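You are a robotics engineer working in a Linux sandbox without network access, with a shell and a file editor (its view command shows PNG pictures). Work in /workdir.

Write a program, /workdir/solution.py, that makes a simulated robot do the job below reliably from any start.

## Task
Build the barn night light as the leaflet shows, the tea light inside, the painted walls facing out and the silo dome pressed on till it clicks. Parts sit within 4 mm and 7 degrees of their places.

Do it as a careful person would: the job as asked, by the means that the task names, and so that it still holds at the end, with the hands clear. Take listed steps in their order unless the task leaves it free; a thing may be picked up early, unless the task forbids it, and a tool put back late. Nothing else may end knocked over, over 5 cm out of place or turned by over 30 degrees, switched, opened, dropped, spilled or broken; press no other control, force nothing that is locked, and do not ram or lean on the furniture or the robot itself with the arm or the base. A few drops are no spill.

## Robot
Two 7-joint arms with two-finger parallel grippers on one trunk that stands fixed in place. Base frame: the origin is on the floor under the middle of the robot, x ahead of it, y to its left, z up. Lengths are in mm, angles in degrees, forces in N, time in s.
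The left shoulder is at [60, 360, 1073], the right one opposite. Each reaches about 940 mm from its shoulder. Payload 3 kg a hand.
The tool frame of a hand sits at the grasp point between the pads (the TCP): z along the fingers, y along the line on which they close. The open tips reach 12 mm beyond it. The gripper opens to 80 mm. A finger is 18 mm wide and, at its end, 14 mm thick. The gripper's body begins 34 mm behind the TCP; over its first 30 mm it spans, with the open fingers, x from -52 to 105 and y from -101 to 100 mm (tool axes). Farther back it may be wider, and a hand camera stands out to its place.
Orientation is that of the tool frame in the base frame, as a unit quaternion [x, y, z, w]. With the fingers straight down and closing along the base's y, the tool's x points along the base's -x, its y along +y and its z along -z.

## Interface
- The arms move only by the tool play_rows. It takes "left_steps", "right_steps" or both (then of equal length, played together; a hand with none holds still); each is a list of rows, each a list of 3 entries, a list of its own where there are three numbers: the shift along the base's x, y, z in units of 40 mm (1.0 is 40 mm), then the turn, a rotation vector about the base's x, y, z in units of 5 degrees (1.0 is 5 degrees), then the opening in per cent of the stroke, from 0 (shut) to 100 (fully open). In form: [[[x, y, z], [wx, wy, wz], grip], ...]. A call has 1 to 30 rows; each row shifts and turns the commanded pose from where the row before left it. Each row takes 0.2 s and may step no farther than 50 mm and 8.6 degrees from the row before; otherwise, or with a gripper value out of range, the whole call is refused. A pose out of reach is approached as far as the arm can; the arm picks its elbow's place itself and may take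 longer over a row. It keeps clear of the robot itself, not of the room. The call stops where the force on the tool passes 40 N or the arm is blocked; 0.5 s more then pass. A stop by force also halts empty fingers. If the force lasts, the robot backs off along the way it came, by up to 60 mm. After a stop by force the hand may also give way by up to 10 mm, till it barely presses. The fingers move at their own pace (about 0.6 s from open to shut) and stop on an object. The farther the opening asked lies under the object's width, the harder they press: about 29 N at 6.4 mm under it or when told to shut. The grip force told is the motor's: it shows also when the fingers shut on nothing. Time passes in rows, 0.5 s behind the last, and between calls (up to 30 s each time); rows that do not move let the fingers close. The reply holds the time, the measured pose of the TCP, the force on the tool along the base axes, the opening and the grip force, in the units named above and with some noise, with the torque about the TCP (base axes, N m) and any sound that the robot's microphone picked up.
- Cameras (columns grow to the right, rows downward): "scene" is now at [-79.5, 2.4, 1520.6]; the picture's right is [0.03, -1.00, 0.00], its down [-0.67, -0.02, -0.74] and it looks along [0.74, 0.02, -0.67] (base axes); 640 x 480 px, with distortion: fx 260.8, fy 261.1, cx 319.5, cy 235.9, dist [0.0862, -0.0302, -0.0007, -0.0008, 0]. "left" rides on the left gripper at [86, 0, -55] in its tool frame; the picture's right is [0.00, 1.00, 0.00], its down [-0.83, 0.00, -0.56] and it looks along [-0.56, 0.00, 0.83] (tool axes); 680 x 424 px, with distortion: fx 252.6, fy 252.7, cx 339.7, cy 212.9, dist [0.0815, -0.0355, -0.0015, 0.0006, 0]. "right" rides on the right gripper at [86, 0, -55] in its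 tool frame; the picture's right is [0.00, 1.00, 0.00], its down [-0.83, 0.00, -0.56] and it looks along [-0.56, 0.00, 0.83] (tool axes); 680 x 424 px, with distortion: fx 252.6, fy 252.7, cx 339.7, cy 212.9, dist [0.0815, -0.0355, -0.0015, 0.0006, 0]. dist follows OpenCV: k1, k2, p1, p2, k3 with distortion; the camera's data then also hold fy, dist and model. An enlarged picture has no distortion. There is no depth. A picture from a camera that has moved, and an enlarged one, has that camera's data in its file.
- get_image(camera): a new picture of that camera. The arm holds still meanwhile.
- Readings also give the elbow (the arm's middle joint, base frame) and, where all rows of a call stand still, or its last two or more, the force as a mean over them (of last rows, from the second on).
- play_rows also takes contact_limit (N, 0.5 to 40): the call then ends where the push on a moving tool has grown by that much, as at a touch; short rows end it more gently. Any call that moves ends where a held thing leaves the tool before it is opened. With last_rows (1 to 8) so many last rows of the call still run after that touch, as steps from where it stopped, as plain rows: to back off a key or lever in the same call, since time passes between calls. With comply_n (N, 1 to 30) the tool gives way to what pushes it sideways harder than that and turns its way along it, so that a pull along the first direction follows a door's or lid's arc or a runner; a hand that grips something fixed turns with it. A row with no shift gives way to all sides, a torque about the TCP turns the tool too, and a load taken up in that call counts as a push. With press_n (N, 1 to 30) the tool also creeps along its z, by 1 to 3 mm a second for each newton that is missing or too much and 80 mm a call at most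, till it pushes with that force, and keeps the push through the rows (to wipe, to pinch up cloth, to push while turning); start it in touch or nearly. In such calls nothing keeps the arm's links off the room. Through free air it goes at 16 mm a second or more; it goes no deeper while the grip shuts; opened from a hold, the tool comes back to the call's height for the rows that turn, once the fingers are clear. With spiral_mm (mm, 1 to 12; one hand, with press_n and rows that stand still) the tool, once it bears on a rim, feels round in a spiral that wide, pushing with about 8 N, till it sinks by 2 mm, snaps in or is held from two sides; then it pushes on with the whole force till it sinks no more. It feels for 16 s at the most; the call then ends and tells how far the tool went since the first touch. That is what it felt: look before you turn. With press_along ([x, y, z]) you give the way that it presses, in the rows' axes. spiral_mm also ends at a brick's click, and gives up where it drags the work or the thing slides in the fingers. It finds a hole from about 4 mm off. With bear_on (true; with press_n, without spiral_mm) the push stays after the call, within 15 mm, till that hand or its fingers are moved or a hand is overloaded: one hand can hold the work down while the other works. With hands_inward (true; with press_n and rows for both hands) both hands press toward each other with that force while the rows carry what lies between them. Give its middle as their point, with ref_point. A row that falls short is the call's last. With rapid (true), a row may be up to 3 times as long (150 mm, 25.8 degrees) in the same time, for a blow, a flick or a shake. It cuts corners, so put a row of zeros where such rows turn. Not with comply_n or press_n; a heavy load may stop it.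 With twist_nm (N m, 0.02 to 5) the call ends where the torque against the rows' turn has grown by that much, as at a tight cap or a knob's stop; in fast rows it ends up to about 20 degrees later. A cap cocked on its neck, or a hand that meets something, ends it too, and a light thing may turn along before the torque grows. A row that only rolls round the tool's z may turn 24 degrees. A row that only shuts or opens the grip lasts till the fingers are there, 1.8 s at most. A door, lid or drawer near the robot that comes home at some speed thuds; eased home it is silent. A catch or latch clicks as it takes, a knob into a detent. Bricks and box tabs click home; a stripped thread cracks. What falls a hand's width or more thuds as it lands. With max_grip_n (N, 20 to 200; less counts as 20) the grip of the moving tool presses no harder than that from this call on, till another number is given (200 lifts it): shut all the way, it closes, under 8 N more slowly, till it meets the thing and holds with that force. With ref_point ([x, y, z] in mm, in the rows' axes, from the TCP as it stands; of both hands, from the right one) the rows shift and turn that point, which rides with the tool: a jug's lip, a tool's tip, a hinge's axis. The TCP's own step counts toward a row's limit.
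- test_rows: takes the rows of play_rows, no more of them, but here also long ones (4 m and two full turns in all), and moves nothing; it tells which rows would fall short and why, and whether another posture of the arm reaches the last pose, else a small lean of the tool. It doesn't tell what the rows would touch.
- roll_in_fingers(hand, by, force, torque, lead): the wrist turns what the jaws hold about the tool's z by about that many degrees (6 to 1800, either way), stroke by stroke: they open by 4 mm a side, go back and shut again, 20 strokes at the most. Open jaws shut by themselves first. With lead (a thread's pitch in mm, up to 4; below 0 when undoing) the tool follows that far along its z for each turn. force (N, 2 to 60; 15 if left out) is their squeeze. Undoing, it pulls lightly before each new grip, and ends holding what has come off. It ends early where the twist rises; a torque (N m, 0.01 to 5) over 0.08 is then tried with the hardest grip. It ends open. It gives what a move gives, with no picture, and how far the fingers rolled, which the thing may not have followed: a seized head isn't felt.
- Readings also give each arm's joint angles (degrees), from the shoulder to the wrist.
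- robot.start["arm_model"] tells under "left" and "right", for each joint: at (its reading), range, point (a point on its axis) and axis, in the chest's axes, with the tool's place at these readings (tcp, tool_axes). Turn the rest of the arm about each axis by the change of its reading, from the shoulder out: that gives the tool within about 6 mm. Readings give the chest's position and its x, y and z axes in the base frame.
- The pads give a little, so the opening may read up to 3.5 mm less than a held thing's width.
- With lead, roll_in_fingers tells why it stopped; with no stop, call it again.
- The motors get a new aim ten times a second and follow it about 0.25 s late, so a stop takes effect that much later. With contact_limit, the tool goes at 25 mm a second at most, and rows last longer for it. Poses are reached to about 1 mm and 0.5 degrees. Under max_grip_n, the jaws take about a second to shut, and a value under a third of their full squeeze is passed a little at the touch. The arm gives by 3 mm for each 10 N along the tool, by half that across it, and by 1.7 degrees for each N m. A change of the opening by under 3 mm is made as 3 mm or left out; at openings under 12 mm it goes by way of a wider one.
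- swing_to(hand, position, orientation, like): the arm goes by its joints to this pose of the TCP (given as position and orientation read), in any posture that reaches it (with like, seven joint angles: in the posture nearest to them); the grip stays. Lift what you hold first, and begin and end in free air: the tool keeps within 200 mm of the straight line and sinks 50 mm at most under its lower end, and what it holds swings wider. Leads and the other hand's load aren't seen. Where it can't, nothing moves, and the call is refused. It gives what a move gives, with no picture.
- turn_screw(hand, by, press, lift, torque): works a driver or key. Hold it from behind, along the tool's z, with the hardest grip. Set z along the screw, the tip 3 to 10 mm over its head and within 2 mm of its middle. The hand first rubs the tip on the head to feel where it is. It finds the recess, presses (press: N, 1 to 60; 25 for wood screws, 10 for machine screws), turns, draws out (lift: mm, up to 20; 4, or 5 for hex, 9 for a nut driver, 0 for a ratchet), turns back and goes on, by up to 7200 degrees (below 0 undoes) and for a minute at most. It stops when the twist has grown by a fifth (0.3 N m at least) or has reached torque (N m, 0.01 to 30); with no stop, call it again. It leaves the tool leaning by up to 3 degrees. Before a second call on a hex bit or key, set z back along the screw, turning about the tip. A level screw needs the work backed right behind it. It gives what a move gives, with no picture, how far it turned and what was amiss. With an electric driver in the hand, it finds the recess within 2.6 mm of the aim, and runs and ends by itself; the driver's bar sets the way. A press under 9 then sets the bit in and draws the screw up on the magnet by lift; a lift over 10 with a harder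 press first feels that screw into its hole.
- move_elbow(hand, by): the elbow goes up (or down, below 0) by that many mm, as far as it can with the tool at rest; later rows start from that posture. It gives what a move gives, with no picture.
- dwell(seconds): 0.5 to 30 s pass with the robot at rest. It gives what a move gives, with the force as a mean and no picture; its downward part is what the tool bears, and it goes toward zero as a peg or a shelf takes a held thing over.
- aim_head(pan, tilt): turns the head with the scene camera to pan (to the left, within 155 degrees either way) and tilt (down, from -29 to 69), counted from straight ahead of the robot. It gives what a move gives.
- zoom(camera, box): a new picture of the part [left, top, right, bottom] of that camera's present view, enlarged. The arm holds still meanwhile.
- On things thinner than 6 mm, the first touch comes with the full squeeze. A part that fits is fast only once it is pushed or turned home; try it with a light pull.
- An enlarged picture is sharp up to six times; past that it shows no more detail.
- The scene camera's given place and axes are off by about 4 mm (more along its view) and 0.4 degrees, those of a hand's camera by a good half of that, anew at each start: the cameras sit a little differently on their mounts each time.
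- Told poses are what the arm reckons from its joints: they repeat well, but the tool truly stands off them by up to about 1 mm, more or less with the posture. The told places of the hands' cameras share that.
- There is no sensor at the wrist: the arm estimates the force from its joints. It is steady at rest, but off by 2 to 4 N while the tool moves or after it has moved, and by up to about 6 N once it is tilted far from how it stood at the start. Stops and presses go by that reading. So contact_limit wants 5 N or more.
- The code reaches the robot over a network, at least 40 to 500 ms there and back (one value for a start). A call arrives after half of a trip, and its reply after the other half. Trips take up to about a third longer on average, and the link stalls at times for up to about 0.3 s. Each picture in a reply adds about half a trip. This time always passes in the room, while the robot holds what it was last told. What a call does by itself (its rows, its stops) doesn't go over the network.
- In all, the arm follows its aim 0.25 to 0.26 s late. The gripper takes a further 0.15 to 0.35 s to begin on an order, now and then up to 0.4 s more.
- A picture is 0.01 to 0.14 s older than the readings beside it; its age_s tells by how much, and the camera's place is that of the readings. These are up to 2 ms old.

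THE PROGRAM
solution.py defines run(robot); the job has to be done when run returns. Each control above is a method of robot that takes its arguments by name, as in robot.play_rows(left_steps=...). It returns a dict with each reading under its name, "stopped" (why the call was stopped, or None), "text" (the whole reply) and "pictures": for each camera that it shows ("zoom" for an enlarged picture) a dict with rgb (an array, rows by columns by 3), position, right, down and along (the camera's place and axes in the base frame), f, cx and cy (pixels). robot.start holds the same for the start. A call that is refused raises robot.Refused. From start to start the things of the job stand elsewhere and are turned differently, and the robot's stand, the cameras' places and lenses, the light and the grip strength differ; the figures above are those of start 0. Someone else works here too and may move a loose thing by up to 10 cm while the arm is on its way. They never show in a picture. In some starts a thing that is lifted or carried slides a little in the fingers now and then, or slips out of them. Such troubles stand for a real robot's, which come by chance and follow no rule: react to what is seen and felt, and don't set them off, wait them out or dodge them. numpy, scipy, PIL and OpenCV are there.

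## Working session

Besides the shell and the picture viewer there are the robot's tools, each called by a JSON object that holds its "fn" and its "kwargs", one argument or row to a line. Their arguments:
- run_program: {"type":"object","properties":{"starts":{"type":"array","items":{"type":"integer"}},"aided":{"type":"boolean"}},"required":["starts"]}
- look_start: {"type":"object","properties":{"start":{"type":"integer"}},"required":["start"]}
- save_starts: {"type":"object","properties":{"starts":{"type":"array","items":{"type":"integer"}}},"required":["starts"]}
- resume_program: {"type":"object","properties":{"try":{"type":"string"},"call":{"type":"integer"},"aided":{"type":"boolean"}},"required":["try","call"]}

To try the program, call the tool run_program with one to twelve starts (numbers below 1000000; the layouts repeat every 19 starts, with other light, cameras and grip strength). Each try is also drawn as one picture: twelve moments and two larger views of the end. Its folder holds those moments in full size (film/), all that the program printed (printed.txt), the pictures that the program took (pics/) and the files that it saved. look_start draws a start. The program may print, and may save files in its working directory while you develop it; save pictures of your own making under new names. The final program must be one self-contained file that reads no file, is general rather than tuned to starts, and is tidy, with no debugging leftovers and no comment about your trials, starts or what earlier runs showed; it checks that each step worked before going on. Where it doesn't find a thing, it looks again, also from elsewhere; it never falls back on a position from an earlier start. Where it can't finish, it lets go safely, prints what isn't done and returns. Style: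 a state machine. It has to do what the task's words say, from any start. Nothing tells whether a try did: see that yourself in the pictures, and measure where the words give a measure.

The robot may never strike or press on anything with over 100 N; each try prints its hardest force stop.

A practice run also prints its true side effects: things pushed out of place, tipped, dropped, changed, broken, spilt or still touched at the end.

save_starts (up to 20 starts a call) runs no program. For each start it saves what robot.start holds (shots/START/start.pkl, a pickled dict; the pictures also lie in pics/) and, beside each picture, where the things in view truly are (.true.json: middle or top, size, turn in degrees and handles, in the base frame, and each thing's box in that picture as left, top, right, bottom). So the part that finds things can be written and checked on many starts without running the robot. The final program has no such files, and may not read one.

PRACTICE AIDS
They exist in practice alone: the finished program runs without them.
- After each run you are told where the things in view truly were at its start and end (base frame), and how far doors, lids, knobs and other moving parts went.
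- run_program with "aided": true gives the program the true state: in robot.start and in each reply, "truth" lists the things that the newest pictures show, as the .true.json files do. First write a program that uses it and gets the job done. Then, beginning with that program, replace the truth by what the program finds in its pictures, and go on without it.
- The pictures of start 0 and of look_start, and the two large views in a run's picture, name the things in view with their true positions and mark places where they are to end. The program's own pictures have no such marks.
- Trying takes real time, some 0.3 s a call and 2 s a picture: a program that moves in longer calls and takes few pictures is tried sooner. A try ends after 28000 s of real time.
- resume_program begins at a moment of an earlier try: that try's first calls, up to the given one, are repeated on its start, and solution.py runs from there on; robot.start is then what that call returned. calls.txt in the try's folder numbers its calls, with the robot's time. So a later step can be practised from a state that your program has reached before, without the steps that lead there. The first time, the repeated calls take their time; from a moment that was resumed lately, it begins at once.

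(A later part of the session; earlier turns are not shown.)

View /workdir/m.png

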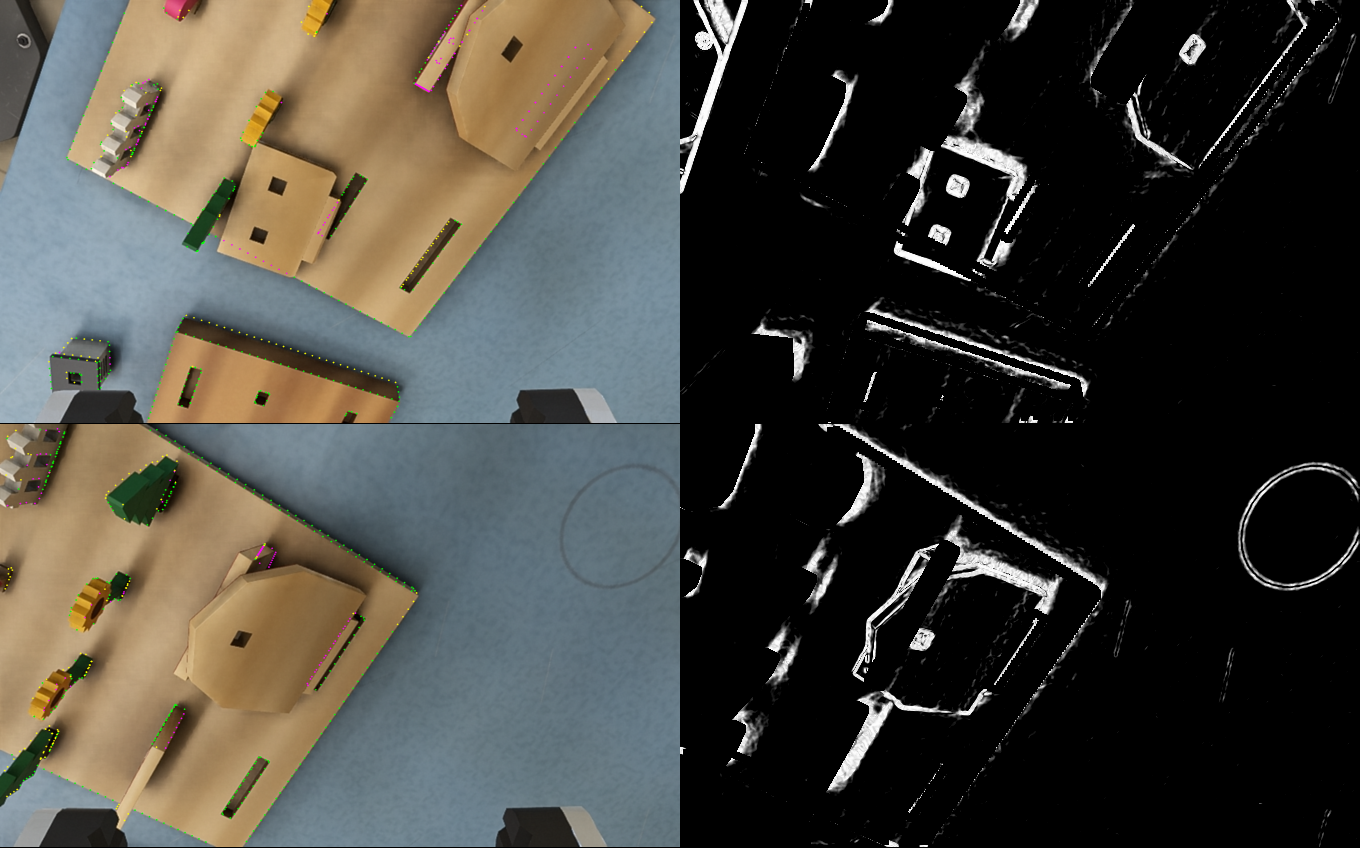

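```bash
cd /workdir; ls; wc -l src/*; cat build.sh; cat devwrap.py
```

```text
ba.py
build.sh
data
dd.py
dev.py
devwrap.py
drops.py
ed.py
ev.py
ev2.py
exlib.py
exp.py
fake.py
final.py
keep
keep.sh
lay.py
lg.sh
m.png
m1.png
m2.png
mklay.py
mont.py
pic.py
pics
rf.py
rm.py
runs
shots
solution.py
src
src_v1
src_v2
start0
t1.py
t10.py
t11.py
t12.py
t13.py
t14.py
t2.py
t3.py
t4.py
t5.py
t6.py
t7.py
t8.py
t9.py
vt.py
why.py
  318 src/1_kit.py
  290 src/2_vision.py
  241 src/3_arm.py
  422 src/4_bench.py
  317 src/5_job.py
 1588 total
#!/bin/bash
cd /workdir; cat src/[1-9]_*.py > final.py
if [ "$1" = final ]; then cp final.py solution.py; else cat final.py devwrap.py > solution.py; fi
python -c "import ast;ast.parse(open('solution.py').read())"; wc -l final.py


# ======================================================== development logging
import pickle as _pk, time as _time, traceback as _tb, builtins as _bi
np.set_printoptions(suppress=True, precision=2, linewidth=200)
_LOG = open("log.txt", "w"); _FITS = []; _S = dict(n=0, t=0.0, truth=None, pic=0)
def _log(*a): _bi.print(f"[{_S['n']} {_S['t']:.0f}]", *a, file=_LOG, flush=True)
def print(*a):
    _log("PRINT", *a)
    if "is on" not in str(a[0]): _bi.print(f"[{_S['n']}]", *a)
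class _Rec:
    def __init__(s, r): s._r = r; s.start = r.start; s.Refused = r.Refused
    def __getattr__(s, name):
        def call(**k):
            r = getattr(s._r, name)(**k); _S['n'] += 1; _S['t'] = r.get('time', _S['t'])
            if r.get('truth'): _S['truth'] = r['truth']
            if name == 'zoom':
                _S['pic'] = _S['n']; _log('zoom', k['camera'], k['box']); return r
            h = k.get('hand') or ('left' if 'left_steps' in k else 'right')
            odd = {a: b for a, b in r.items() if not a.startswith(('left', 'right', 'time', 'chest', 'head', 'text', 'pict', 'truth', 'stopped'))}
            if odd: _log('  odd', odd)
            rows = k.get(h + '_steps'); d = np.sum([x[0] for x in rows], 0) * 40 if rows else ''
            extra = [l for l in r['text'].split('\n') if l and not l.startswith(('left_', 'right_', 'time', 'chest', 'head')) and 'joints allow' not in l]
            _log(name[:5], h[0], len(rows or []), d, k.get('contact_limit', ''), '->', r[h + '_position'], 'F', r[h + '_wrist_force'], 'o', r[h + '_opening'], 'q', np.round(r[h + '_joint angles']).astype(int), ' | '.join(extra)[:260])
            _watch(r, h)
            return r
        return call
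_W = {}
def _watch(r, h):
    job = _S.get('job')
    if not job or not r.get('truth'): return
    arm = getattr(job.bench, h)
    T = shift(*r[h + '_position']); T[:3, :3] = Rotation.from_quat(r[h + '_orientation']).as_matrix()
    for t in job.bench.things:
        if t.carrier is not arm.palm:
            if t.carrier is None or t.carrier.shape is not PALM: _W.pop(t.name, None)
            continue
        c = [q for q in r['truth'] if t.name.split()[-1] in q['name']]
        if not c: continue
        m = apply(T @ t.local, t.shape.middle); q = min(c, key=lambda q: norm(m - q['centre'])); loc = apply(inv(T), q['centre'])
        if t.name not in _W:
            if norm(m - q['centre']) > 30: continue
            _W[t.name] = apply(t.local, t.shape.middle)
        if norm(loc - _W[t.name]) > 2.6 and norm(_W[t.name]) < 90:
            _log('  SLIP', t.name, 'tool-frame', loc - _W[t.name], 'at', q['centre'], 'tilt', q['tilt'], 'yaw', q['yaw']); _W[t.name] = loc
_fit0 = View.fit
_init0 = View.__init__
def _init(self, *a):
    _init0(self, *a); self.pic = _S['pic']
View.__init__ = _init
def _fit(self, thing, spread, reach=8.0, about=None, **k):
    idx = {id(t): i for i, t in enumerate(self.things)}
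    rec = dict(pic=self.pic, camera=self.camera, f=self.focal, c=self.centre, colour=np.array(self.table_colour), thing=idx.get(id(thing)), spread=spread, reach=reach, about=about, truth=_S['truth'],
               state=[(idx.get(id(t.carrier)), t.local) for t in self.things])
    before = thing.pose; frame = before if about is None else about
    m = _fit0(self, thing, spread, reach, about, **k)
    if (reach == 2.2 and m.share + m.least < 0.95) or (reach == 12 and m.share < 0.45): return m
    _FITS.append(rec)
    err = ''
    for t in _S['truth'] or []:
        d = thing.middle() - t['centre']
        if norm(d) < 12 and thing.name.split()[-1] in t['name']: err = f"true-err {d} {wrap(2 * (yaw_of(thing.pose) - t['yaw'])) / 2:.1f} tilt {t['tilt']}"
    _log(f"  fit#{len(_FITS) - 1}", thing.name, f"{m.share:.2f}/{m.count}/{m.least:.2f}", six_of(inv(frame) @ thing.pose @ inv(before) @ frame), '@', thing.pose[:3, 3], f"{yaw_of(thing.pose):.1f}", err)
    return m
View.fit = _fit
def _wrap(name):
    f = getattr(Job, name)
    def g(self):
        t0 = _time.process_time(); _log('==', name, self.step.part.name if self.step else '')
        if name in ('pick',): _log('  plan', self.arm.side, six_of(self.plan.grasp.pose @ DOWN), self.plan.first, self.plan.last)
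        if name == 'drag': _log('  haul', self.haul.base.name, self.haul.way[0], self.haul.way[-1])
        r = f(self)
        if name == 'insert' and self.way_back and abs(self.sag()) > 1.5: _log('  SAG %.1f' % self.sag())
        if _time.process_time() - t0 > 3: _log('  cpu %.1f' % (_time.process_time() - t0))
        return r
    setattr(Job, name, g)
_names = list(vars(Job))
for _n in _names[_names.index('survey'):_names.index('finish') + 1]: _wrap(_n)
def run(robot):
    t0 = _time.time()
    try: _S['job'] = Job(_Rec(robot)); _S['job'].run()
    except Exception: _log(_tb.format_exc()); _bi.print(_tb.format_exc()[-900:])
    _pk.dump(_FITS, open('fits.pkl', 'wb')); _log('real', _time.time() - t0, 'cpu', _time.process_time())
```

```bash
cd /workdir; cat src/1_kit.py
```

```text
"""Builds the barn night light as its leaflet shows.

The things are known as models made of convex solids. Their poses come from
fitting the models' edges to the pictures; the same models serve to choose
grasps that are in reach and touch nothing else. The job itself is the state
machine `Job` at the end of this file.

Units are mm, degrees and N. A pose is a 4 x 4 matrix. Seen from its front, a
thing's own x runs to the right, its y to the back and its z up.
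"""
import itertools
from dataclasses import dataclass

import cv2
import numpy as np
from scipy.ndimage import gaussian_filter1d, maximum_filter
from scipy.optimize import least_squares
from scipy.spatial import ConvexHull
from scipy.spatial.transform import Rotation

# ---------------------------------------------------------------------- poses

UP = np.array([0.0, 0.0, 1.0])


def norm(v):
    return np.linalg.norm(v, axis=-1)


def unit(v):
    return v / np.maximum(norm(v), 1e-9)[..., None]


def wrap(angle):
    return (angle + 180) % 360 - 180


def grid(*axes):
    return np.stack(np.meshgrid(*axes), -1).reshape(-1, len(axes)).astype(float)


def shift(x=0.0, y=0.0, z=0.0):
    pose = np.eye(4)
    pose[:3, 3] = x, y, z
    return pose


def turn(x=0.0, y=0.0, z=0.0):
    """The pose that turns by this rotation vector."""
    pose = np.eye(4)
    pose[:3, :3] = cv2.Rodrigues(np.radians([x, y, z]))[0]
    return pose


def motion(six):
    return shift(*six[:3]) @ turn(*six[3:])


def six_of(pose):
    """The shift and the rotation vector of a pose."""
    return np.r_[pose[:3, 3], Rotation.from_matrix(pose[:3, :3]).as_rotvec(degrees=True)]


def inv(pose):
    return np.linalg.inv(pose)


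def apply(pose, points):
    return np.asarray(points, float) @ pose[:3, :3].T + pose[:3, 3]


def yaw_of(pose):
    return np.degrees(np.arctan2(pose[1, 0], pose[0, 0]))


def tilt_of(pose):
    return np.degrees(np.arccos(np.clip(pose[2, 2], -1, 1)))


# --------------------------------------------------------------------- shapes

OAK, BIRCH, HOLE = (185, 130, 72), (210, 175, 122), (70, 42, 22)
RED, WHITE, SLATE = (170, 40, 35), (235, 230, 218), (76, 77, 81)
GREEN, YELLOW, BROWN = (45, 115, 60), (240, 180, 40), (80, 45, 25)
PINK, BLACK, STEEL = (215, 55, 115), (40, 38, 36), (200, 198, 190)


class Shape:
    """A union of convex solids, each given as (corners, colour)."""

    def __init__(self, *solids):
        planes, edges, owners = [], [], []
        for corners, _ in solids:
            hull = ConvexHull(corners)
            planes.append(np.unique(hull.equations.round(5), axis=0))
            edges.append(np.vstack(self._edge_samples(hull)))
            owners += [len(planes) - 1] * len(edges[-1])
        self.planes = np.vstack(planes)
        counts = [len(p) for p in planes]
        self.first_plane = np.cumsum([0] + counts[:-1])
        self.solid_of_plane = np.repeat(np.arange(len(solids)), counts)
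        self.colours = np.array([colour for _, colour in solids], float)
        edges = np.vstack(edges)
        inward = [unit(edges[:, 5 - k] - edges[:, k] * (edges[:, 2] * edges[:, 3]).sum(1)[:, None]) for k in (2, 3)]
        beyond = [edges[:, 0] + 0.3 * way - 0.02 * edges[:, k] for way, k in zip(inward, (2, 3))]
        own = self.colours[owners]
        seam = [((self.outside(points) < 0) & (own[:, None] == self.colours).all(2)).any(1) for points in beyond]
        edges = edges[~(seam[0] | seam[1])]
        self.points, self.tangents, self.normals = edges[:, 0], edges[:, 1], edges[:, 2:]
        self.sharp = (self.normals[:, 0] * self.normals[:, 1]).sum(1) < 0.85
        self.corners = np.vstack([corners for corners, _ in solids])
        self.middle = (self.corners.min(0) + self.corners.max(0)) / 2
        self.half_size = np.ptp(self.corners, axis=0) / 2
        self.radius = norm(self.corners - self.middle).max()

    @staticmethod
    def _edge_samples(hull):
        """Points 2 mm apart on the edges, each with its tangent and both face normals."""
        samples, normals = [], hull.equations[:, :3]
        for face, neighbours in enumerate(hull.neighbors):
            for k, other in enumerate(neighbours):
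                if other > face and normals[face] @ normals[other] < 0.99999:
                    a, b = hull.points[np.delete(hull.simplices[face], k)]
                    count = max(1, round(norm(b - a) / 2))
                    sample = np.tile([a, unit(b - a), normals[face], normals[other]], (count, 1, 1))
                    sample[:, 0] += np.outer((np.arange(count) + 0.5) / count, b - a)
                    samples.append(sample)
        return samples

    def cast(self, eye, rays):
        """Where rays first meet the shape: distance (inf for a miss), colour, normal."""
        slope = rays @ self.planes[:, :3].T + 1e-12
        reach = -(self.planes[:, :3] @ eye + self.planes[:, 3]) / slope
        entering = np.where(slope < 0, reach, -np.inf)
        near = np.maximum.reduceat(entering, self.first_plane, axis=1)
        far = np.minimum.reduceat(np.where(slope > 0, reach, np.inf), self.first_plane, axis=1)
        near[(near > far) | (near < 0)] = np.inf
        solid = near.argmin(1)
        plane = np.where(self.solid_of_plane == solid[:, None], entering, -np.inf).argmax(1)
        return near.min(1), self.colours[solid], self.planes[plane, :3]

    def outside(self, points):
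        """How far each of the points lies outside each solid, at least."""
        return np.maximum.reduceat(points @ self.planes[:, :3].T + self.planes[:, 3], self.first_plane, axis=1)

    def distance(self, points):
        return self.outside(points).min()


def box(xs, ys, zs, colour):
    """A block; a single number stands for plus and minus that much."""
    spans = [(-s, s) if np.isscalar(s) else s for s in (xs, ys, zs)]
    return np.array(list(itertools.product(*spans)), float), colour


def plate(outline, colour, ys=(-4, 4)):
    return np.array([(x, y, z) for x, z in outline for y in ys], float), colour


def paint(outline, colour, coat=1):
    """Paint on a plate's front."""
    return plate(outline, colour, (-4 - 0.05 * coat, -3.9))


def mirrored(*half):
    return [(side * x, z) for x, z in half for side in (-1, 1)]


def oblong(x, z, half_width, half_height):
    return [(x + i * half_width, z + k * half_height) for i in (-1, 1) for k in (-1, 1)]


def circle(x, z, radius, count=32, start=0):
    angles = np.radians(start + np.arange(count) * 360 / count)
    return list(zip(x + radius * np.cos(angles), z + radius * np.sin(angles)))


def lathe(profile, colour, x=0, y=0, count=32):
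    return np.array([(*xy, z) for r, z in profile for xy in circle(x, y, r, count)]), colour


def peg(half_width, root, tip):
    """A tab with its lead-in."""
    shank = box(half_width, 4, (root, tip + 1.5 * np.sign(root - tip)), BIRCH)[0]
    return np.vstack([shank, box(half_width - 1.5, 2.5, (tip,), BIRCH)[0]]), BIRCH


def slot(x, y, half_x, half_y, z=0, colour=HOLE):
    return box((x - half_x, x + half_x), (y - half_y, y + half_y), (z - 0.1, z + 0.03), colour)


def window(x, z):
    return [paint(oblong(x, z, 7, 7), WHITE, 2), plate(oblong(x, z, 4.5, 4.5), HOLE, (-4.15, 4.05))]


TAB = 9.0
BOARD_SIZE = np.array([160.0, 88.0, 22.0])      # half width, half depth, height
RACK_SIZE = np.array([125.0, 130.0, 18.0])
DOWEL = np.array([78.0, 32.0, 100.0])           # its top
BARN = (-35, 22)

BOARD = Shape(
    box(*BOARD_SIZE[:2], (-BOARD_SIZE[2], 0), OAK),
    lathe([(5, 0), (5, DOWEL[2] - 1.5), (3.5, DOWEL[2])], BIRCH, *DOWEL[:2], count=16),
    slot(-35, 66, 30.2, 4.2), slot(-35, -22, 30.2, 4.2), slot(-79, 22, 4.2, 24.2),
    slot(9, 22, 4.2, 24.2), slot(-128, 58, 9.2, 4.2), slot(134, 58, 9.2, 4.2),
    slot(-125, -12, 6.2, 4.2), slot(128, -14, 6.2, 4.2),
    slot(-115, -66, 19.2, 4.2), slot(75, -66, 19.2, 4.2))
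RACK = Shape(
    box(*RACK_SIZE[:2], (-RACK_SIZE[2], 0), BIRCH), slot(0, -100, 5.2, 4.2),
    *[slot(side * x, y, half, 4.2) for side in (-1, 1) for x, y, half in
      [(64, 105.5, 30.2), (64, 35, 24.2), (100, -35, 9.2), (32, -35, 6.2), (82, -100, 19.2)]])
GABLE_OUTLINE = mirrored((48, 0), (48, 55), (32, 84), (0, 98))
GABLE = Shape(
    plate(GABLE_OUTLINE, BIRCH), peg(30, 0, -TAB), paint(GABLE_OUTLINE, RED), *window(0, 68.3),
    paint(oblong(0, 44, 22, 1.5), WHITE, 2),
    *[paint(oblong(x, 22.7, 1.5, 22.7), WHITE, 2) for x in (-20.5, 20.5)])
WALL_OUTLINE = mirrored((37.5, 0), (39.5, 4), (39.5, 54))
WALL = Shape(plate(WALL_OUTLINE, BIRCH), peg(24, 0, -TAB), paint(WALL_OUTLINE, RED),
             *window(-18, 32), *window(18, 32))
PINE = Shape(
    peg(9, 0, -TAB), box(12, 4, (0, 4), BROWN), box(5, 4, (4, 14), BROWN),
    plate(mirrored((20, 14), (9.5, 34)), GREEN), plate(mirrored((16, 34), (6.5, 53)), GREEN),
    plate(mirrored((12, 53), (1.2, 75)), GREEN))
SUNFLOWER = Shape(
    peg(6, 0, -TAB), plate(mirrored((9, 0), (3, 8)), GREEN), box(2.5, 4, (8, 30), GREEN),
    *[plate(circle(0, 42, 15.5, 4, start), YELLOW) for start in (0, 30, 60)],
    paint(circle(0, 42, 6.5, 16), BROWN))
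HEART = Shape(
    peg(5, 0, -TAB), box(8, 4, (0, 3), BIRCH), box(2.5, 3.95, (3, 11), BIRCH),
    *[plate([(side * x, z) for x, z in [(0, 7), (10.5, 17.4), (12.3, 20.4), (12.8, 23.2),
                                        (11.8, 26.7), (8.6, 29.1), (4.5, 29.2), (1.4, 27), (0, 24)]],
            PINK) for side in (-1, 1)])
FENCE = Shape(
    peg(19, 0, -TAB), box(28, 4, (0, 6), WHITE), box(28, 4, (20, 26), WHITE),
    *[plate(oblong(x, 16, 4, 16) + [(x, 37)], WHITE) for x in (-22.5, -7.5, 7.5, 22.5)])
ROOF = Shape(
    box(11, 54, (50, 65), SLATE), peg(5, 65, 65 + TAB),
    *[plate([(side * x, z) for x, z in pitch], SLATE, (-54, 54)) for side in (-1, 1) for pitch in
      ([(52.5, 0), (57.7, 0), (35.5, 39.6), (32.5, 36)], [(32.5, 36), (35.5, 39.6), (0, 55), (0, 50)])])
CUPOLA = Shape(
    box(17, 17, (24, 28), SLATE), box(14, 14, (0, 24), WHITE), slot(0, 0, 5.2, 4.2, 28, BLACK),
    *[box(8, 14.1, (z - 1, z + 1), SLATE) for z in (8, 12, 16)])
TEA_LIGHT = Shape(lathe([(17.9, 0), (17.9, 17)], WHITE),
                  lathe([(2.7, 17), (4.5, 23), (0.8, 35)], YELLOW, count=16))
WHITE_RING, RED_RING = (Shape(lathe([(22, 0), (23, 1), (23, 29), (22, 30)], colour),
                              lathe([(5.5, 29.9), (5.5, 30.03)], np.multiply(colour, 0.4), count=16))
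                        for colour in (WHITE, RED))
DOME = Shape(lathe([(24.5, 0)] + [(24.5 * np.cos(a), 11 + 17.1 * np.sin(a))
                                for a in np.radians([0, 15, 30, 45, 60, 75, 88])], SLATE))
ROUND = (TEA_LIGHT, WHITE_RING, RED_RING, DOME)

PALM = Shape(
    plate(mirrored((22, -34), (31, -42), (31, -104)), WHITE, (-101, 101)),
    box((-52, -31), 17, (-80, -42), WHITE), plate([(31, -92), (31, -76), (75, -58), (75, -75)], BLACK, (-13, 13)),
    box((73, 105), 13, (-82, -47), BLACK), lathe([(48, -104), (48, -260)], WHITE, count=8))
FINGER = Shape(
    plate(mirrored((9, -5.5), (9, 9), (6, 12)), BLACK, (0, 8.5)),
    plate(mirrored((9, -5.5), (9, 9), (6, 12)), STEEL, (8.5, 14)),
    (np.array([(x, y, z) for x in (-10, 10) for y, z in
               [(8, -5.5), (14, -5.5), (26, -25), (26, -36), (10, -36)]], float), STEEL))


class Thing:
    """A shape with a pose, which is kept relative to what carries it."""

    def __init__(self, name, shape, carrier=None, local=None):
        self.name, self.shape, self.carrier, self.local = name, shape, carrier, local

    @property
    def known(self):
        return self.local is not None and (self.carrier is None or self.carrier.known)

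    @property
    def pose(self):
        return self.carrier.pose @ self.local if self.carrier else self.local

    @pose.setter
    def pose(self, pose):
        self.local = inv(self.carrier.pose) @ pose if self.carrier else pose

    def hand_to(self, carrier):
        pose = self.pose
        self.carrier = carrier
        self.pose = pose

    def root(self):
        return self.carrier.root() if self.carrier else self

    def rides_on(self, other):
        return self is other or (self.carrier is not None and self.carrier.rides_on(other))

    def corners(self):
        return apply(self.pose, self.shape.corners)

    def middle(self):
        return apply(self.pose, self.shape.middle)

    def edges_from(self, eye):
        """The points and tangents of the edges that are turned toward the eye."""
        shape, pose = self.shape, self.pose
        facing = ((apply(inv(pose), eye) - shape.points)[:, None] * shape.normals).sum(2) > 0
        drawn = np.where(shape.sharp, facing.any(1), facing[:, 0] != facing[:, 1])
        return apply(pose, shape.points[drawn]), shape.tangents[drawn] @ pose[:3, :3].T


def gap(a, b, enough=15.0):
    """The room between two things, known up to `enough`; below zero they overlap."""
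    room = enough
    if norm(a.middle() - b.middle()) < a.shape.radius + b.shape.radius + enough:
        for one, other in (a, b), (b, a):
            points = apply(inv(other.pose) @ one.pose, one.shape.points)
            near = (abs(points - other.shape.middle) < other.shape.half_size + enough).all(1)
            if near.any():
                room = min(room, other.shape.distance(points[near]))
    return room
```

```bash
cd /workdir; cat src/2_vision.py
```

```text
# --------------------------------------------------------------------- seeing

OPPONENT = np.array([[0.12, 0.12, 0.12], [0.7, 0.0, -0.7], [-0.4, 0.8, -0.4]], np.float32).T


def tones_of(rgb):
    """Brightness and two hues, on a scale whose steps don't depend on the camera's gains.

    Brightness counts less, since it goes with the shadows.
    """
    return 100 * np.log(rgb + 15) @ OPPONENT


SEARCHED = np.arange(520, 1040, 4.0), np.arange(-660, 700, 4.0)     # x and y of the table in reach


@dataclass
class Match:
    """How well a model lies on a picture."""
    share: float = 0.0      # of the edge points in view, those found where the model has them
    count: int = 0
    least: float = 0.0      # the share among the edges that run the way that fits worst

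    def good(self, share=0.55):
        return self.share >= share and self.count >= 12


class View:
    """An undistorted picture, with the things that may show in it."""

    def __init__(self, picture, camera, things, table_height, table_colour):
        self.rgb = picture["rgb"].astype(np.float32)
        self.size = np.array(self.rgb.shape[1::-1])
        self.focal, self.centre = picture["f"], np.array([picture["cx"], picture["cy"]])
        self.camera, self.eye = camera, camera[:3, 3]
        self.things, self.table_height, self.table_colour = things, table_height, table_colour

    def project(self, points):
        local = (points - self.eye) @ self.camera[:3, :3]
        return self.centre + self.focal * local[..., :2] / np.maximum(local[..., 2:], 1.0)

    def rays(self, pixels):
        local = np.concatenate([(pixels - self.centre) / self.focal, np.ones_like(pixels[..., :1])], -1)
        return unit(local @ self.camera[:3, :3].T)

    def shows(self, pixels):
        return ((pixels > 4) & (pixels < self.size - 5)).all(-1)

    @staticmethod
    def sample(image, pixels):
        return cv2.remap(image, pixels.astype(np.float32), None, cv2.INTER_LINEAR,
                         borderMode=cv2.BORDER_REPLICATE)

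    def render(self, pixels):
        """The distance and the colour that the models give at these pixels."""
        rays = self.rays(pixels)
        depth = (self.eye[2] - self.table_height + 3) / np.maximum(-rays[:, 2], 1e-3)
        colour = np.tile(self.table_colour, (len(rays), 1))
        for thing in self.things:
            if not thing.known:
                continue
            to_middle, pose = thing.middle() - self.eye, thing.pose
            near = np.flatnonzero(to_middle @ to_middle - (rays @ to_middle) ** 2 < thing.shape.radius ** 2)
            if len(near):
                reach, coat, normal = thing.shape.cast(apply(inv(pose), self.eye), rays[near] @ pose[:3, :3])
                hit = reach < depth[near]
                depth[near[hit]] = reach[hit]
                colour[near[hit]] = coat[hit] * (0.62 + 0.38 * np.maximum(normal[hit] @ pose[2, :3], -0.3))[:, None]
        return depth, colour

    def edges(self, things):
        """The clean, unhidden edges of the things: points, normals in the picture, colour steps."""
        points, tangents = np.hstack([thing.edges_from(self.eye) for thing in things])
        pixels = self.project(points)
        keep = np.flatnonzero(self.shows(pixels))
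        keep = keep[::len(keep) // 1200 + 1]
        keep = keep[self.render(pixels[keep])[0] > norm(points[keep] - self.eye) - 0.7]
        points, pixels = points[keep], pixels[keep]
        normals = unit(self.project(points + 0.1 * tangents[keep]) - pixels)[:, ::-1] * (-1, 1)
        beside = pixels + np.array([-2, -0.5, 0.5, 2])[:, None, None] * normals
        tones = tones_of(self.render(beside.reshape(-1, 2))[1]).reshape(4, -1, 3)
        steps = tones[2] - tones[1]
        blur = norm(tones[1] - tones[0]) + norm(tones[3] - tones[2])
        clean = (norm(steps) > 12) & (blur < 0.4 * norm(steps))
        return points[clean], normals[clean], steps[clean]

    def offsets(self, points, normals, steps, reach):
        """How far along its normal (px) each edge lies in the picture; nan where it doesn't show."""
        limit = np.clip(reach * self.focal / norm(points - self.eye), 2.5, 60)
        along = np.arange(-np.ceil(limit.max()) - 3, np.ceil(limit.max()) + 3.1, 0.5)
        line = self.project(points)[:, None] + along[:, None] * normals[:, None]
        aside = normals[:, None, ::-1] * (-1, 1)
        colours = sum(self.sample(self.rgb, line + k * aside) for k in (-1, 0, 1)) / 3
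        response = norm(gaussian_filter1d(colours, 1.4, axis=1, order=1) @ OPPONENT * (2, 1, 1))
        change = 6 * gaussian_filter1d(tones_of(colours), 2.0, axis=1, order=1)
        likeness = (unit(change) * unit(steps)[:, None]).sum(2)
        strength = likeness * norm(change) / norm(steps)[:, None]
        peak = ((response == maximum_filter(response, (1, 3))) & (likeness > 0.35)
                & (strength > 0.15) & (response > 0.6) & (abs(along) <= limit[:, None]))
        merit = peak * likeness * np.minimum(strength, 0.8) * (1 - 0.6 * (along / limit[:, None]) ** 2)
        row, best = np.arange(len(points)), merit.argmax(1).clip(1, len(along) - 2)
        before, at, after = (response[row, best + k] for k in (-1, 0, 1))
        fine = 0.25 * (before - after) / np.minimum(before - 2 * at + after, -1e-6)
        return np.where(peak[row, best], along[best] + fine, np.nan)

    def gauge(self, things, reach, nudges):
        """One row for each edge point of the things.

        It holds the normal (2), the offset, the pixels to a mm, the lens's
        possible error, and how far each of the small motions would move it.
        """
        points, normals, steps = self.edges(things)
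        if len(points) < 4:
            return np.zeros((0, 5 + len(nudges)))
        pixels = self.project(points)
        return np.column_stack([
            normals, self.offsets(points, normals, steps, reach), self.focal / norm(points - self.eye),
            0.005 * self.focal * (norm(pixels - self.centre) / self.focal) ** 3,
            *[((self.project(apply(nudge, points)) - pixels) * normals).sum(1) for nudge in nudges]])

    def strange_edges(self):
        """For each of eight directions, a map of the picture's edges that no known thing accounts for."""
        tones = tones_of(cv2.GaussianBlur(self.rgb, (0, 0), 1.0))
        down, right = np.gradient(tones, axis=(0, 1))
        steepest = np.sqrt((down ** 2 + right ** 2).sum(2)) + 1e-6
        known = np.zeros(steepest.shape, np.uint8)
        for thing in self.things:
            if thing.known and thing.shape in (BOARD, RACK):
                pixels = self.project(apply(thing.pose, thing.shape.points))
                known[tuple(pixels[self.shows(pixels)].round().astype(int).T[::-1])] = 1
            elif thing.known and thing.shape is not PALM and (thing.middle() - self.eye) @ self.camera[:3, 2] > 60:
                cv2.fillConvexPoly(known, self.outline(thing.corners()), 1)
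        strength = np.clip(steepest - 0.7, 0, 1) * (1 - cv2.dilate(known, np.ones((7, 7))))
        return np.array([strength * (norm(np.cos(a) * right + np.sin(a) * down) / steepest) ** 8
                         for a in np.arange(8) * np.pi / 8], np.float32)

    def votes(self, maps, thing, shifts):
        """How well the thing's edges lie along those in the maps, for each of these shifts of it."""
        points, tangents = thing.edges_from(self.eye)
        some = np.linspace(0, len(points) - 1, 70).astype(int)
        pixels = self.project(points[some])
        along = self.project(points[some] + tangents[some]) - pixels
        way = np.round(np.arctan2(along[:, 0], -along[:, 1]) * 8 / np.pi).astype(int) % 8
        moved = self.project(thing.middle() + shifts) - self.project(thing.middle())
        column, row = np.clip((pixels + moved[:, None] + 0.5).astype(int), 0, self.size - 1).T
        return norm(along) @ maps[way[:, None], row, column] / norm(along).sum()

    def balance(self):
        """Scales the colours so that the table looks as it does to the scene camera."""
        pixels = self.project(np.stack(np.meshgrid(*SEARCHED, self.table_height), -1)[:, 20:, 0])
        self.rgb *= self.table_colour / np.median(self.sample(self.rgb, pixels)[self.shows(pixels)], 0)

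    def likeness(self, colour):
        """A map of how much each pixel looks like this colour, in light or in shade."""
        smooth = cv2.GaussianBlur(self.rgb, (0, 0), 1.0)
        ratio = np.log((smooth + 10) / (np.float32(colour) + 10))
        light = ratio.mean(2)
        off_hue = norm(ratio - light[..., None]) / (0.16 + 0.3 * np.log(colour).std())
        off_light = np.maximum(abs(light + 0.25) - 0.45, 0) / 0.15
        return np.exp(-0.5 * (off_hue ** 2 + off_light ** 2)).astype(np.float32)

    def on_level(self, pixels, height):
        rays = self.rays(pixels)
        return self.eye + rays * ((height - self.eye[2]) / np.minimum(rays[..., 2:], -1e-3))

    def outline(self, points):
        return cv2.convexHull(self.project(points).round().astype(np.int32))[:, 0]

    def guesses(self, shape, poses, count):
        """Where on the table the picture has the shape's colour and outline, best first.

        `poses` are the ways in which it may stand, each at x = y = 0.
        """
        alike = self.likeness(shape.colours[0])
        alike *= alike > self.likeness(self.table_colour)
        for thing in self.things:
            if thing.known and thing.carrier is None and thing.shape is not PALM:
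                cv2.fillConvexPoly(alike, self.outline((thing.corners() + thing.middle() / 4) * 0.8), 0)
        places = np.stack(np.meshgrid(*SEARCHED, apply(poses[0], shape.middle)[2]), -1)[:, :, 0]
        pixels = self.project(places)
        filled, around = (cv2.GaussianBlur(self.sample(alike, pixels) * self.shows(pixels), (0, 0), shape.radius / k)
                          for k in (12, 5))
        filled -= 0.8 * around
        seeds = np.argwhere((filled == maximum_filter(filled, 7)) & (filled > 0.05))
        found = []
        for seed in sorted(seeds, key=lambda s: -filled[tuple(s)])[:2 * count]:
            for pose in poses:
                pose = shift(*places[tuple(seed)][:2]) @ pose
                outline = self.outline(apply(pose, shape.corners))
                rim = int(np.ptp(outline, axis=0).max() / 12) + 2
                corner, size = outline.min(0) - rim, np.ptp(outline, axis=0) + 2 * rim + 1
                if (size > 1.5 * self.size).any():
                    continue
                body = cv2.fillConvexPoly(np.zeros(size[::-1], np.float32), outline - corner, 1)
                around = cv2.dilate(body, np.ones((2 * rim + 1,) * 2)) - body
                patch = cv2.warpAffine(alike, np.c_[np.eye(2), size // 2 - corner], 2 * size)
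                scores = cv2.matchTemplate(patch, body / body.sum() - around / around.sum(), cv2.TM_CCORR)
                _, score, _, best = cv2.minMaxLoc(scores)
                middle = apply(pose, shape.middle)
                moved = self.on_level(self.project(middle[None]) + best - size // 2, middle[2])[0]
                found.append((score, shift(*(moved - middle)) @ pose))
        return [pose for _, pose in sorted(found, key=lambda f: -f[0])[:count]]


def fit(views, thing, spread, reach, about=None):
    """Moves the thing till its edges lie on those in the pictures.

    `spread` is the doubt about each of the three shifts and turns, in the
    frame `about` (by default the thing's own); `reach` is how far to search.
    """
    about = thing.pose if about is None else about
    start, spread, six = inv(about) @ thing.pose, np.array(spread, float), np.zeros(6)
    group = [t for t in views[0].things if t.rides_on(thing)]
    reaches = [reach * 0.6 ** k for k in range(8) if reach * 0.6 ** k > 1.3]
    for reach in reaches[:1] + reaches + [1.0]:
        nudges = [about @ motion(six + 0.01 * d) @ inv(about @ motion(six)) for d in np.diag(spread)]
        rows = np.vstack([view.gauge(group, reach, nudges) for view in views])
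        found = rows[np.isfinite(rows[:, 2])]
        if len(found) < 8:
            return Match(0.0, len(rows))
        (offsets, scale, lens_error), slopes = found[:, 2:5].T, found[:, 5:] / 0.01
        drift, change = six / np.maximum(spread, 1e-9), np.zeros(6)
        for width in (1.0, 0.6, 0.4, 0.25, 0.2):
            noise = np.maximum(width * reach * scale, 0.45 + lens_error / 2)
            weight = 0.15 / (noise ** 2 + (offsets - slopes @ change) ** 2) * min(reach, 3) ** 2
            change = np.linalg.solve((slopes.T * weight) @ slopes + np.eye(6), (slopes.T * weight) @ offsets - drift)
        six += change * spread
        thing.pose = about @ motion(six) @ start
    leeway = np.maximum((0.5 if len(views) == 1 else 0.9) * scale, 0.9) + lens_error
    close, normals = found[abs(offsets - slopes @ change) < leeway, :2], rows[:, :2]
    shares = np.linalg.eigvals(np.linalg.solve(normals.T @ normals + np.eye(2), close.T @ close))
    return Match(len(close) / len(rows), len(rows), shares.real.min())


def refine(views, thing, spread, reach, share=0.4):
    """Fits the thing if it shows, and tells whether it does."""
    before = thing.local
    found = fit(views, thing, spread, reach).good(share)
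    thing.local = thing.local if found else before
    return found


def tumbles(views, thing, site, on_table):
    """Poses near the site in which a thing that has fallen would account for strange edges."""
    maps = [view.strange_edges() for view in views]
    places = site + np.stack(np.meshgrid(*[np.arange(-180, 181, 2.0)] * 2, 0), -1)[:, :, 0]
    strange, seen = np.zeros((2, *places.shape[:2]))
    for view, edges in zip(views, maps):
        pixels = view.project(places)
        shown = view.shows(pixels) & (on_table(view.on_level(pixels, view.table_height)) > 4)
        strange += shown * view.sample(cv2.blur(edges.max(0), (3, 3)), pixels)
        seen += shown
    strange = cv2.GaussianBlur(strange / (seen + 0.5), (0, 0), thing.shape.radius / 4)
    seeds = sorted(np.argwhere((strange == maximum_filter(strange, 15)) & (strange > 0.01)), key=lambda s: -strange[tuple(s)])
    stride = 1.5 + thing.shape.radius / 25
    shifts = stride * grid(range(-7, 8), range(-7, 8), [0])
    blur = round(stride * views[0].focal / norm(views[0].eye - site)) | 1
    maps = [np.array([cv2.blur(cv2.dilate(m, np.ones((blur, blur))), (blur, blur)) for m in edges]) for edges in maps]
    found = []
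    for seed, stance in itertools.product([site] + [places[tuple(s)] for s in seeds[:4]], stances(thing.shape)):
        trials = []
        slabs = [t.shape.distance(apply(inv(t.pose), seed[None]) * (1, 1, 0) - UP * 9) for t in views[0].things[:2]]
        for level, yaw in itertools.product([0] * int(min(slabs) > -8) + [19] * int(min(slabs) < 25), range(0, 360, 12)):
            thing.local = shift(*seed[:2], views[0].table_height + level) @ turn(z=yaw) @ stance
            votes = sum(view.votes(edges, thing, shifts) for view, edges in zip(views, maps))
            trials.append((votes.max(), yaw, shift(*shifts[votes.argmax()]) @ thing.local))
        trials.sort(key=lambda trial: -trial[0])
        found += trials[:1] + [trial for trial in trials if abs(wrap(trial[1] - trials[0][1])) > 50][:1]
    thing.local = None
    return [pose for _, _, pose in sorted(found, key=lambda trial: -trial[0])]


def stances(shape):
    """The ways in which a shape may come to rest, each with its middle over the origin."""
    if shape in ROUND:
        tips = [turn(x=angle) for angle in (0, 30, 90, 180)]
    elif shape in (CUPOLA, ROOF):
        tips = [turn(), turn(x=85), turn(y=85), turn(x=180), turn(y=130)]
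    else:
        tips = [turn(x=angle) for angle in (0, 30, -30, 52, -52, 74, -74, 90, -90)] + [turn(y=76), turn(y=-76)]
    tips = [tip @ shift(*-shape.middle) for tip in tips]
    return [shift(z=-apply(tip, shape.corners)[:, 2].min()) @ tip for tip in tips]


def camera_of(picture):
    pose = np.eye(4)
    pose[:3] = np.column_stack([picture[key] for key in ("right", "down", "along", "position")])
    return motion(six_of(pose))
```

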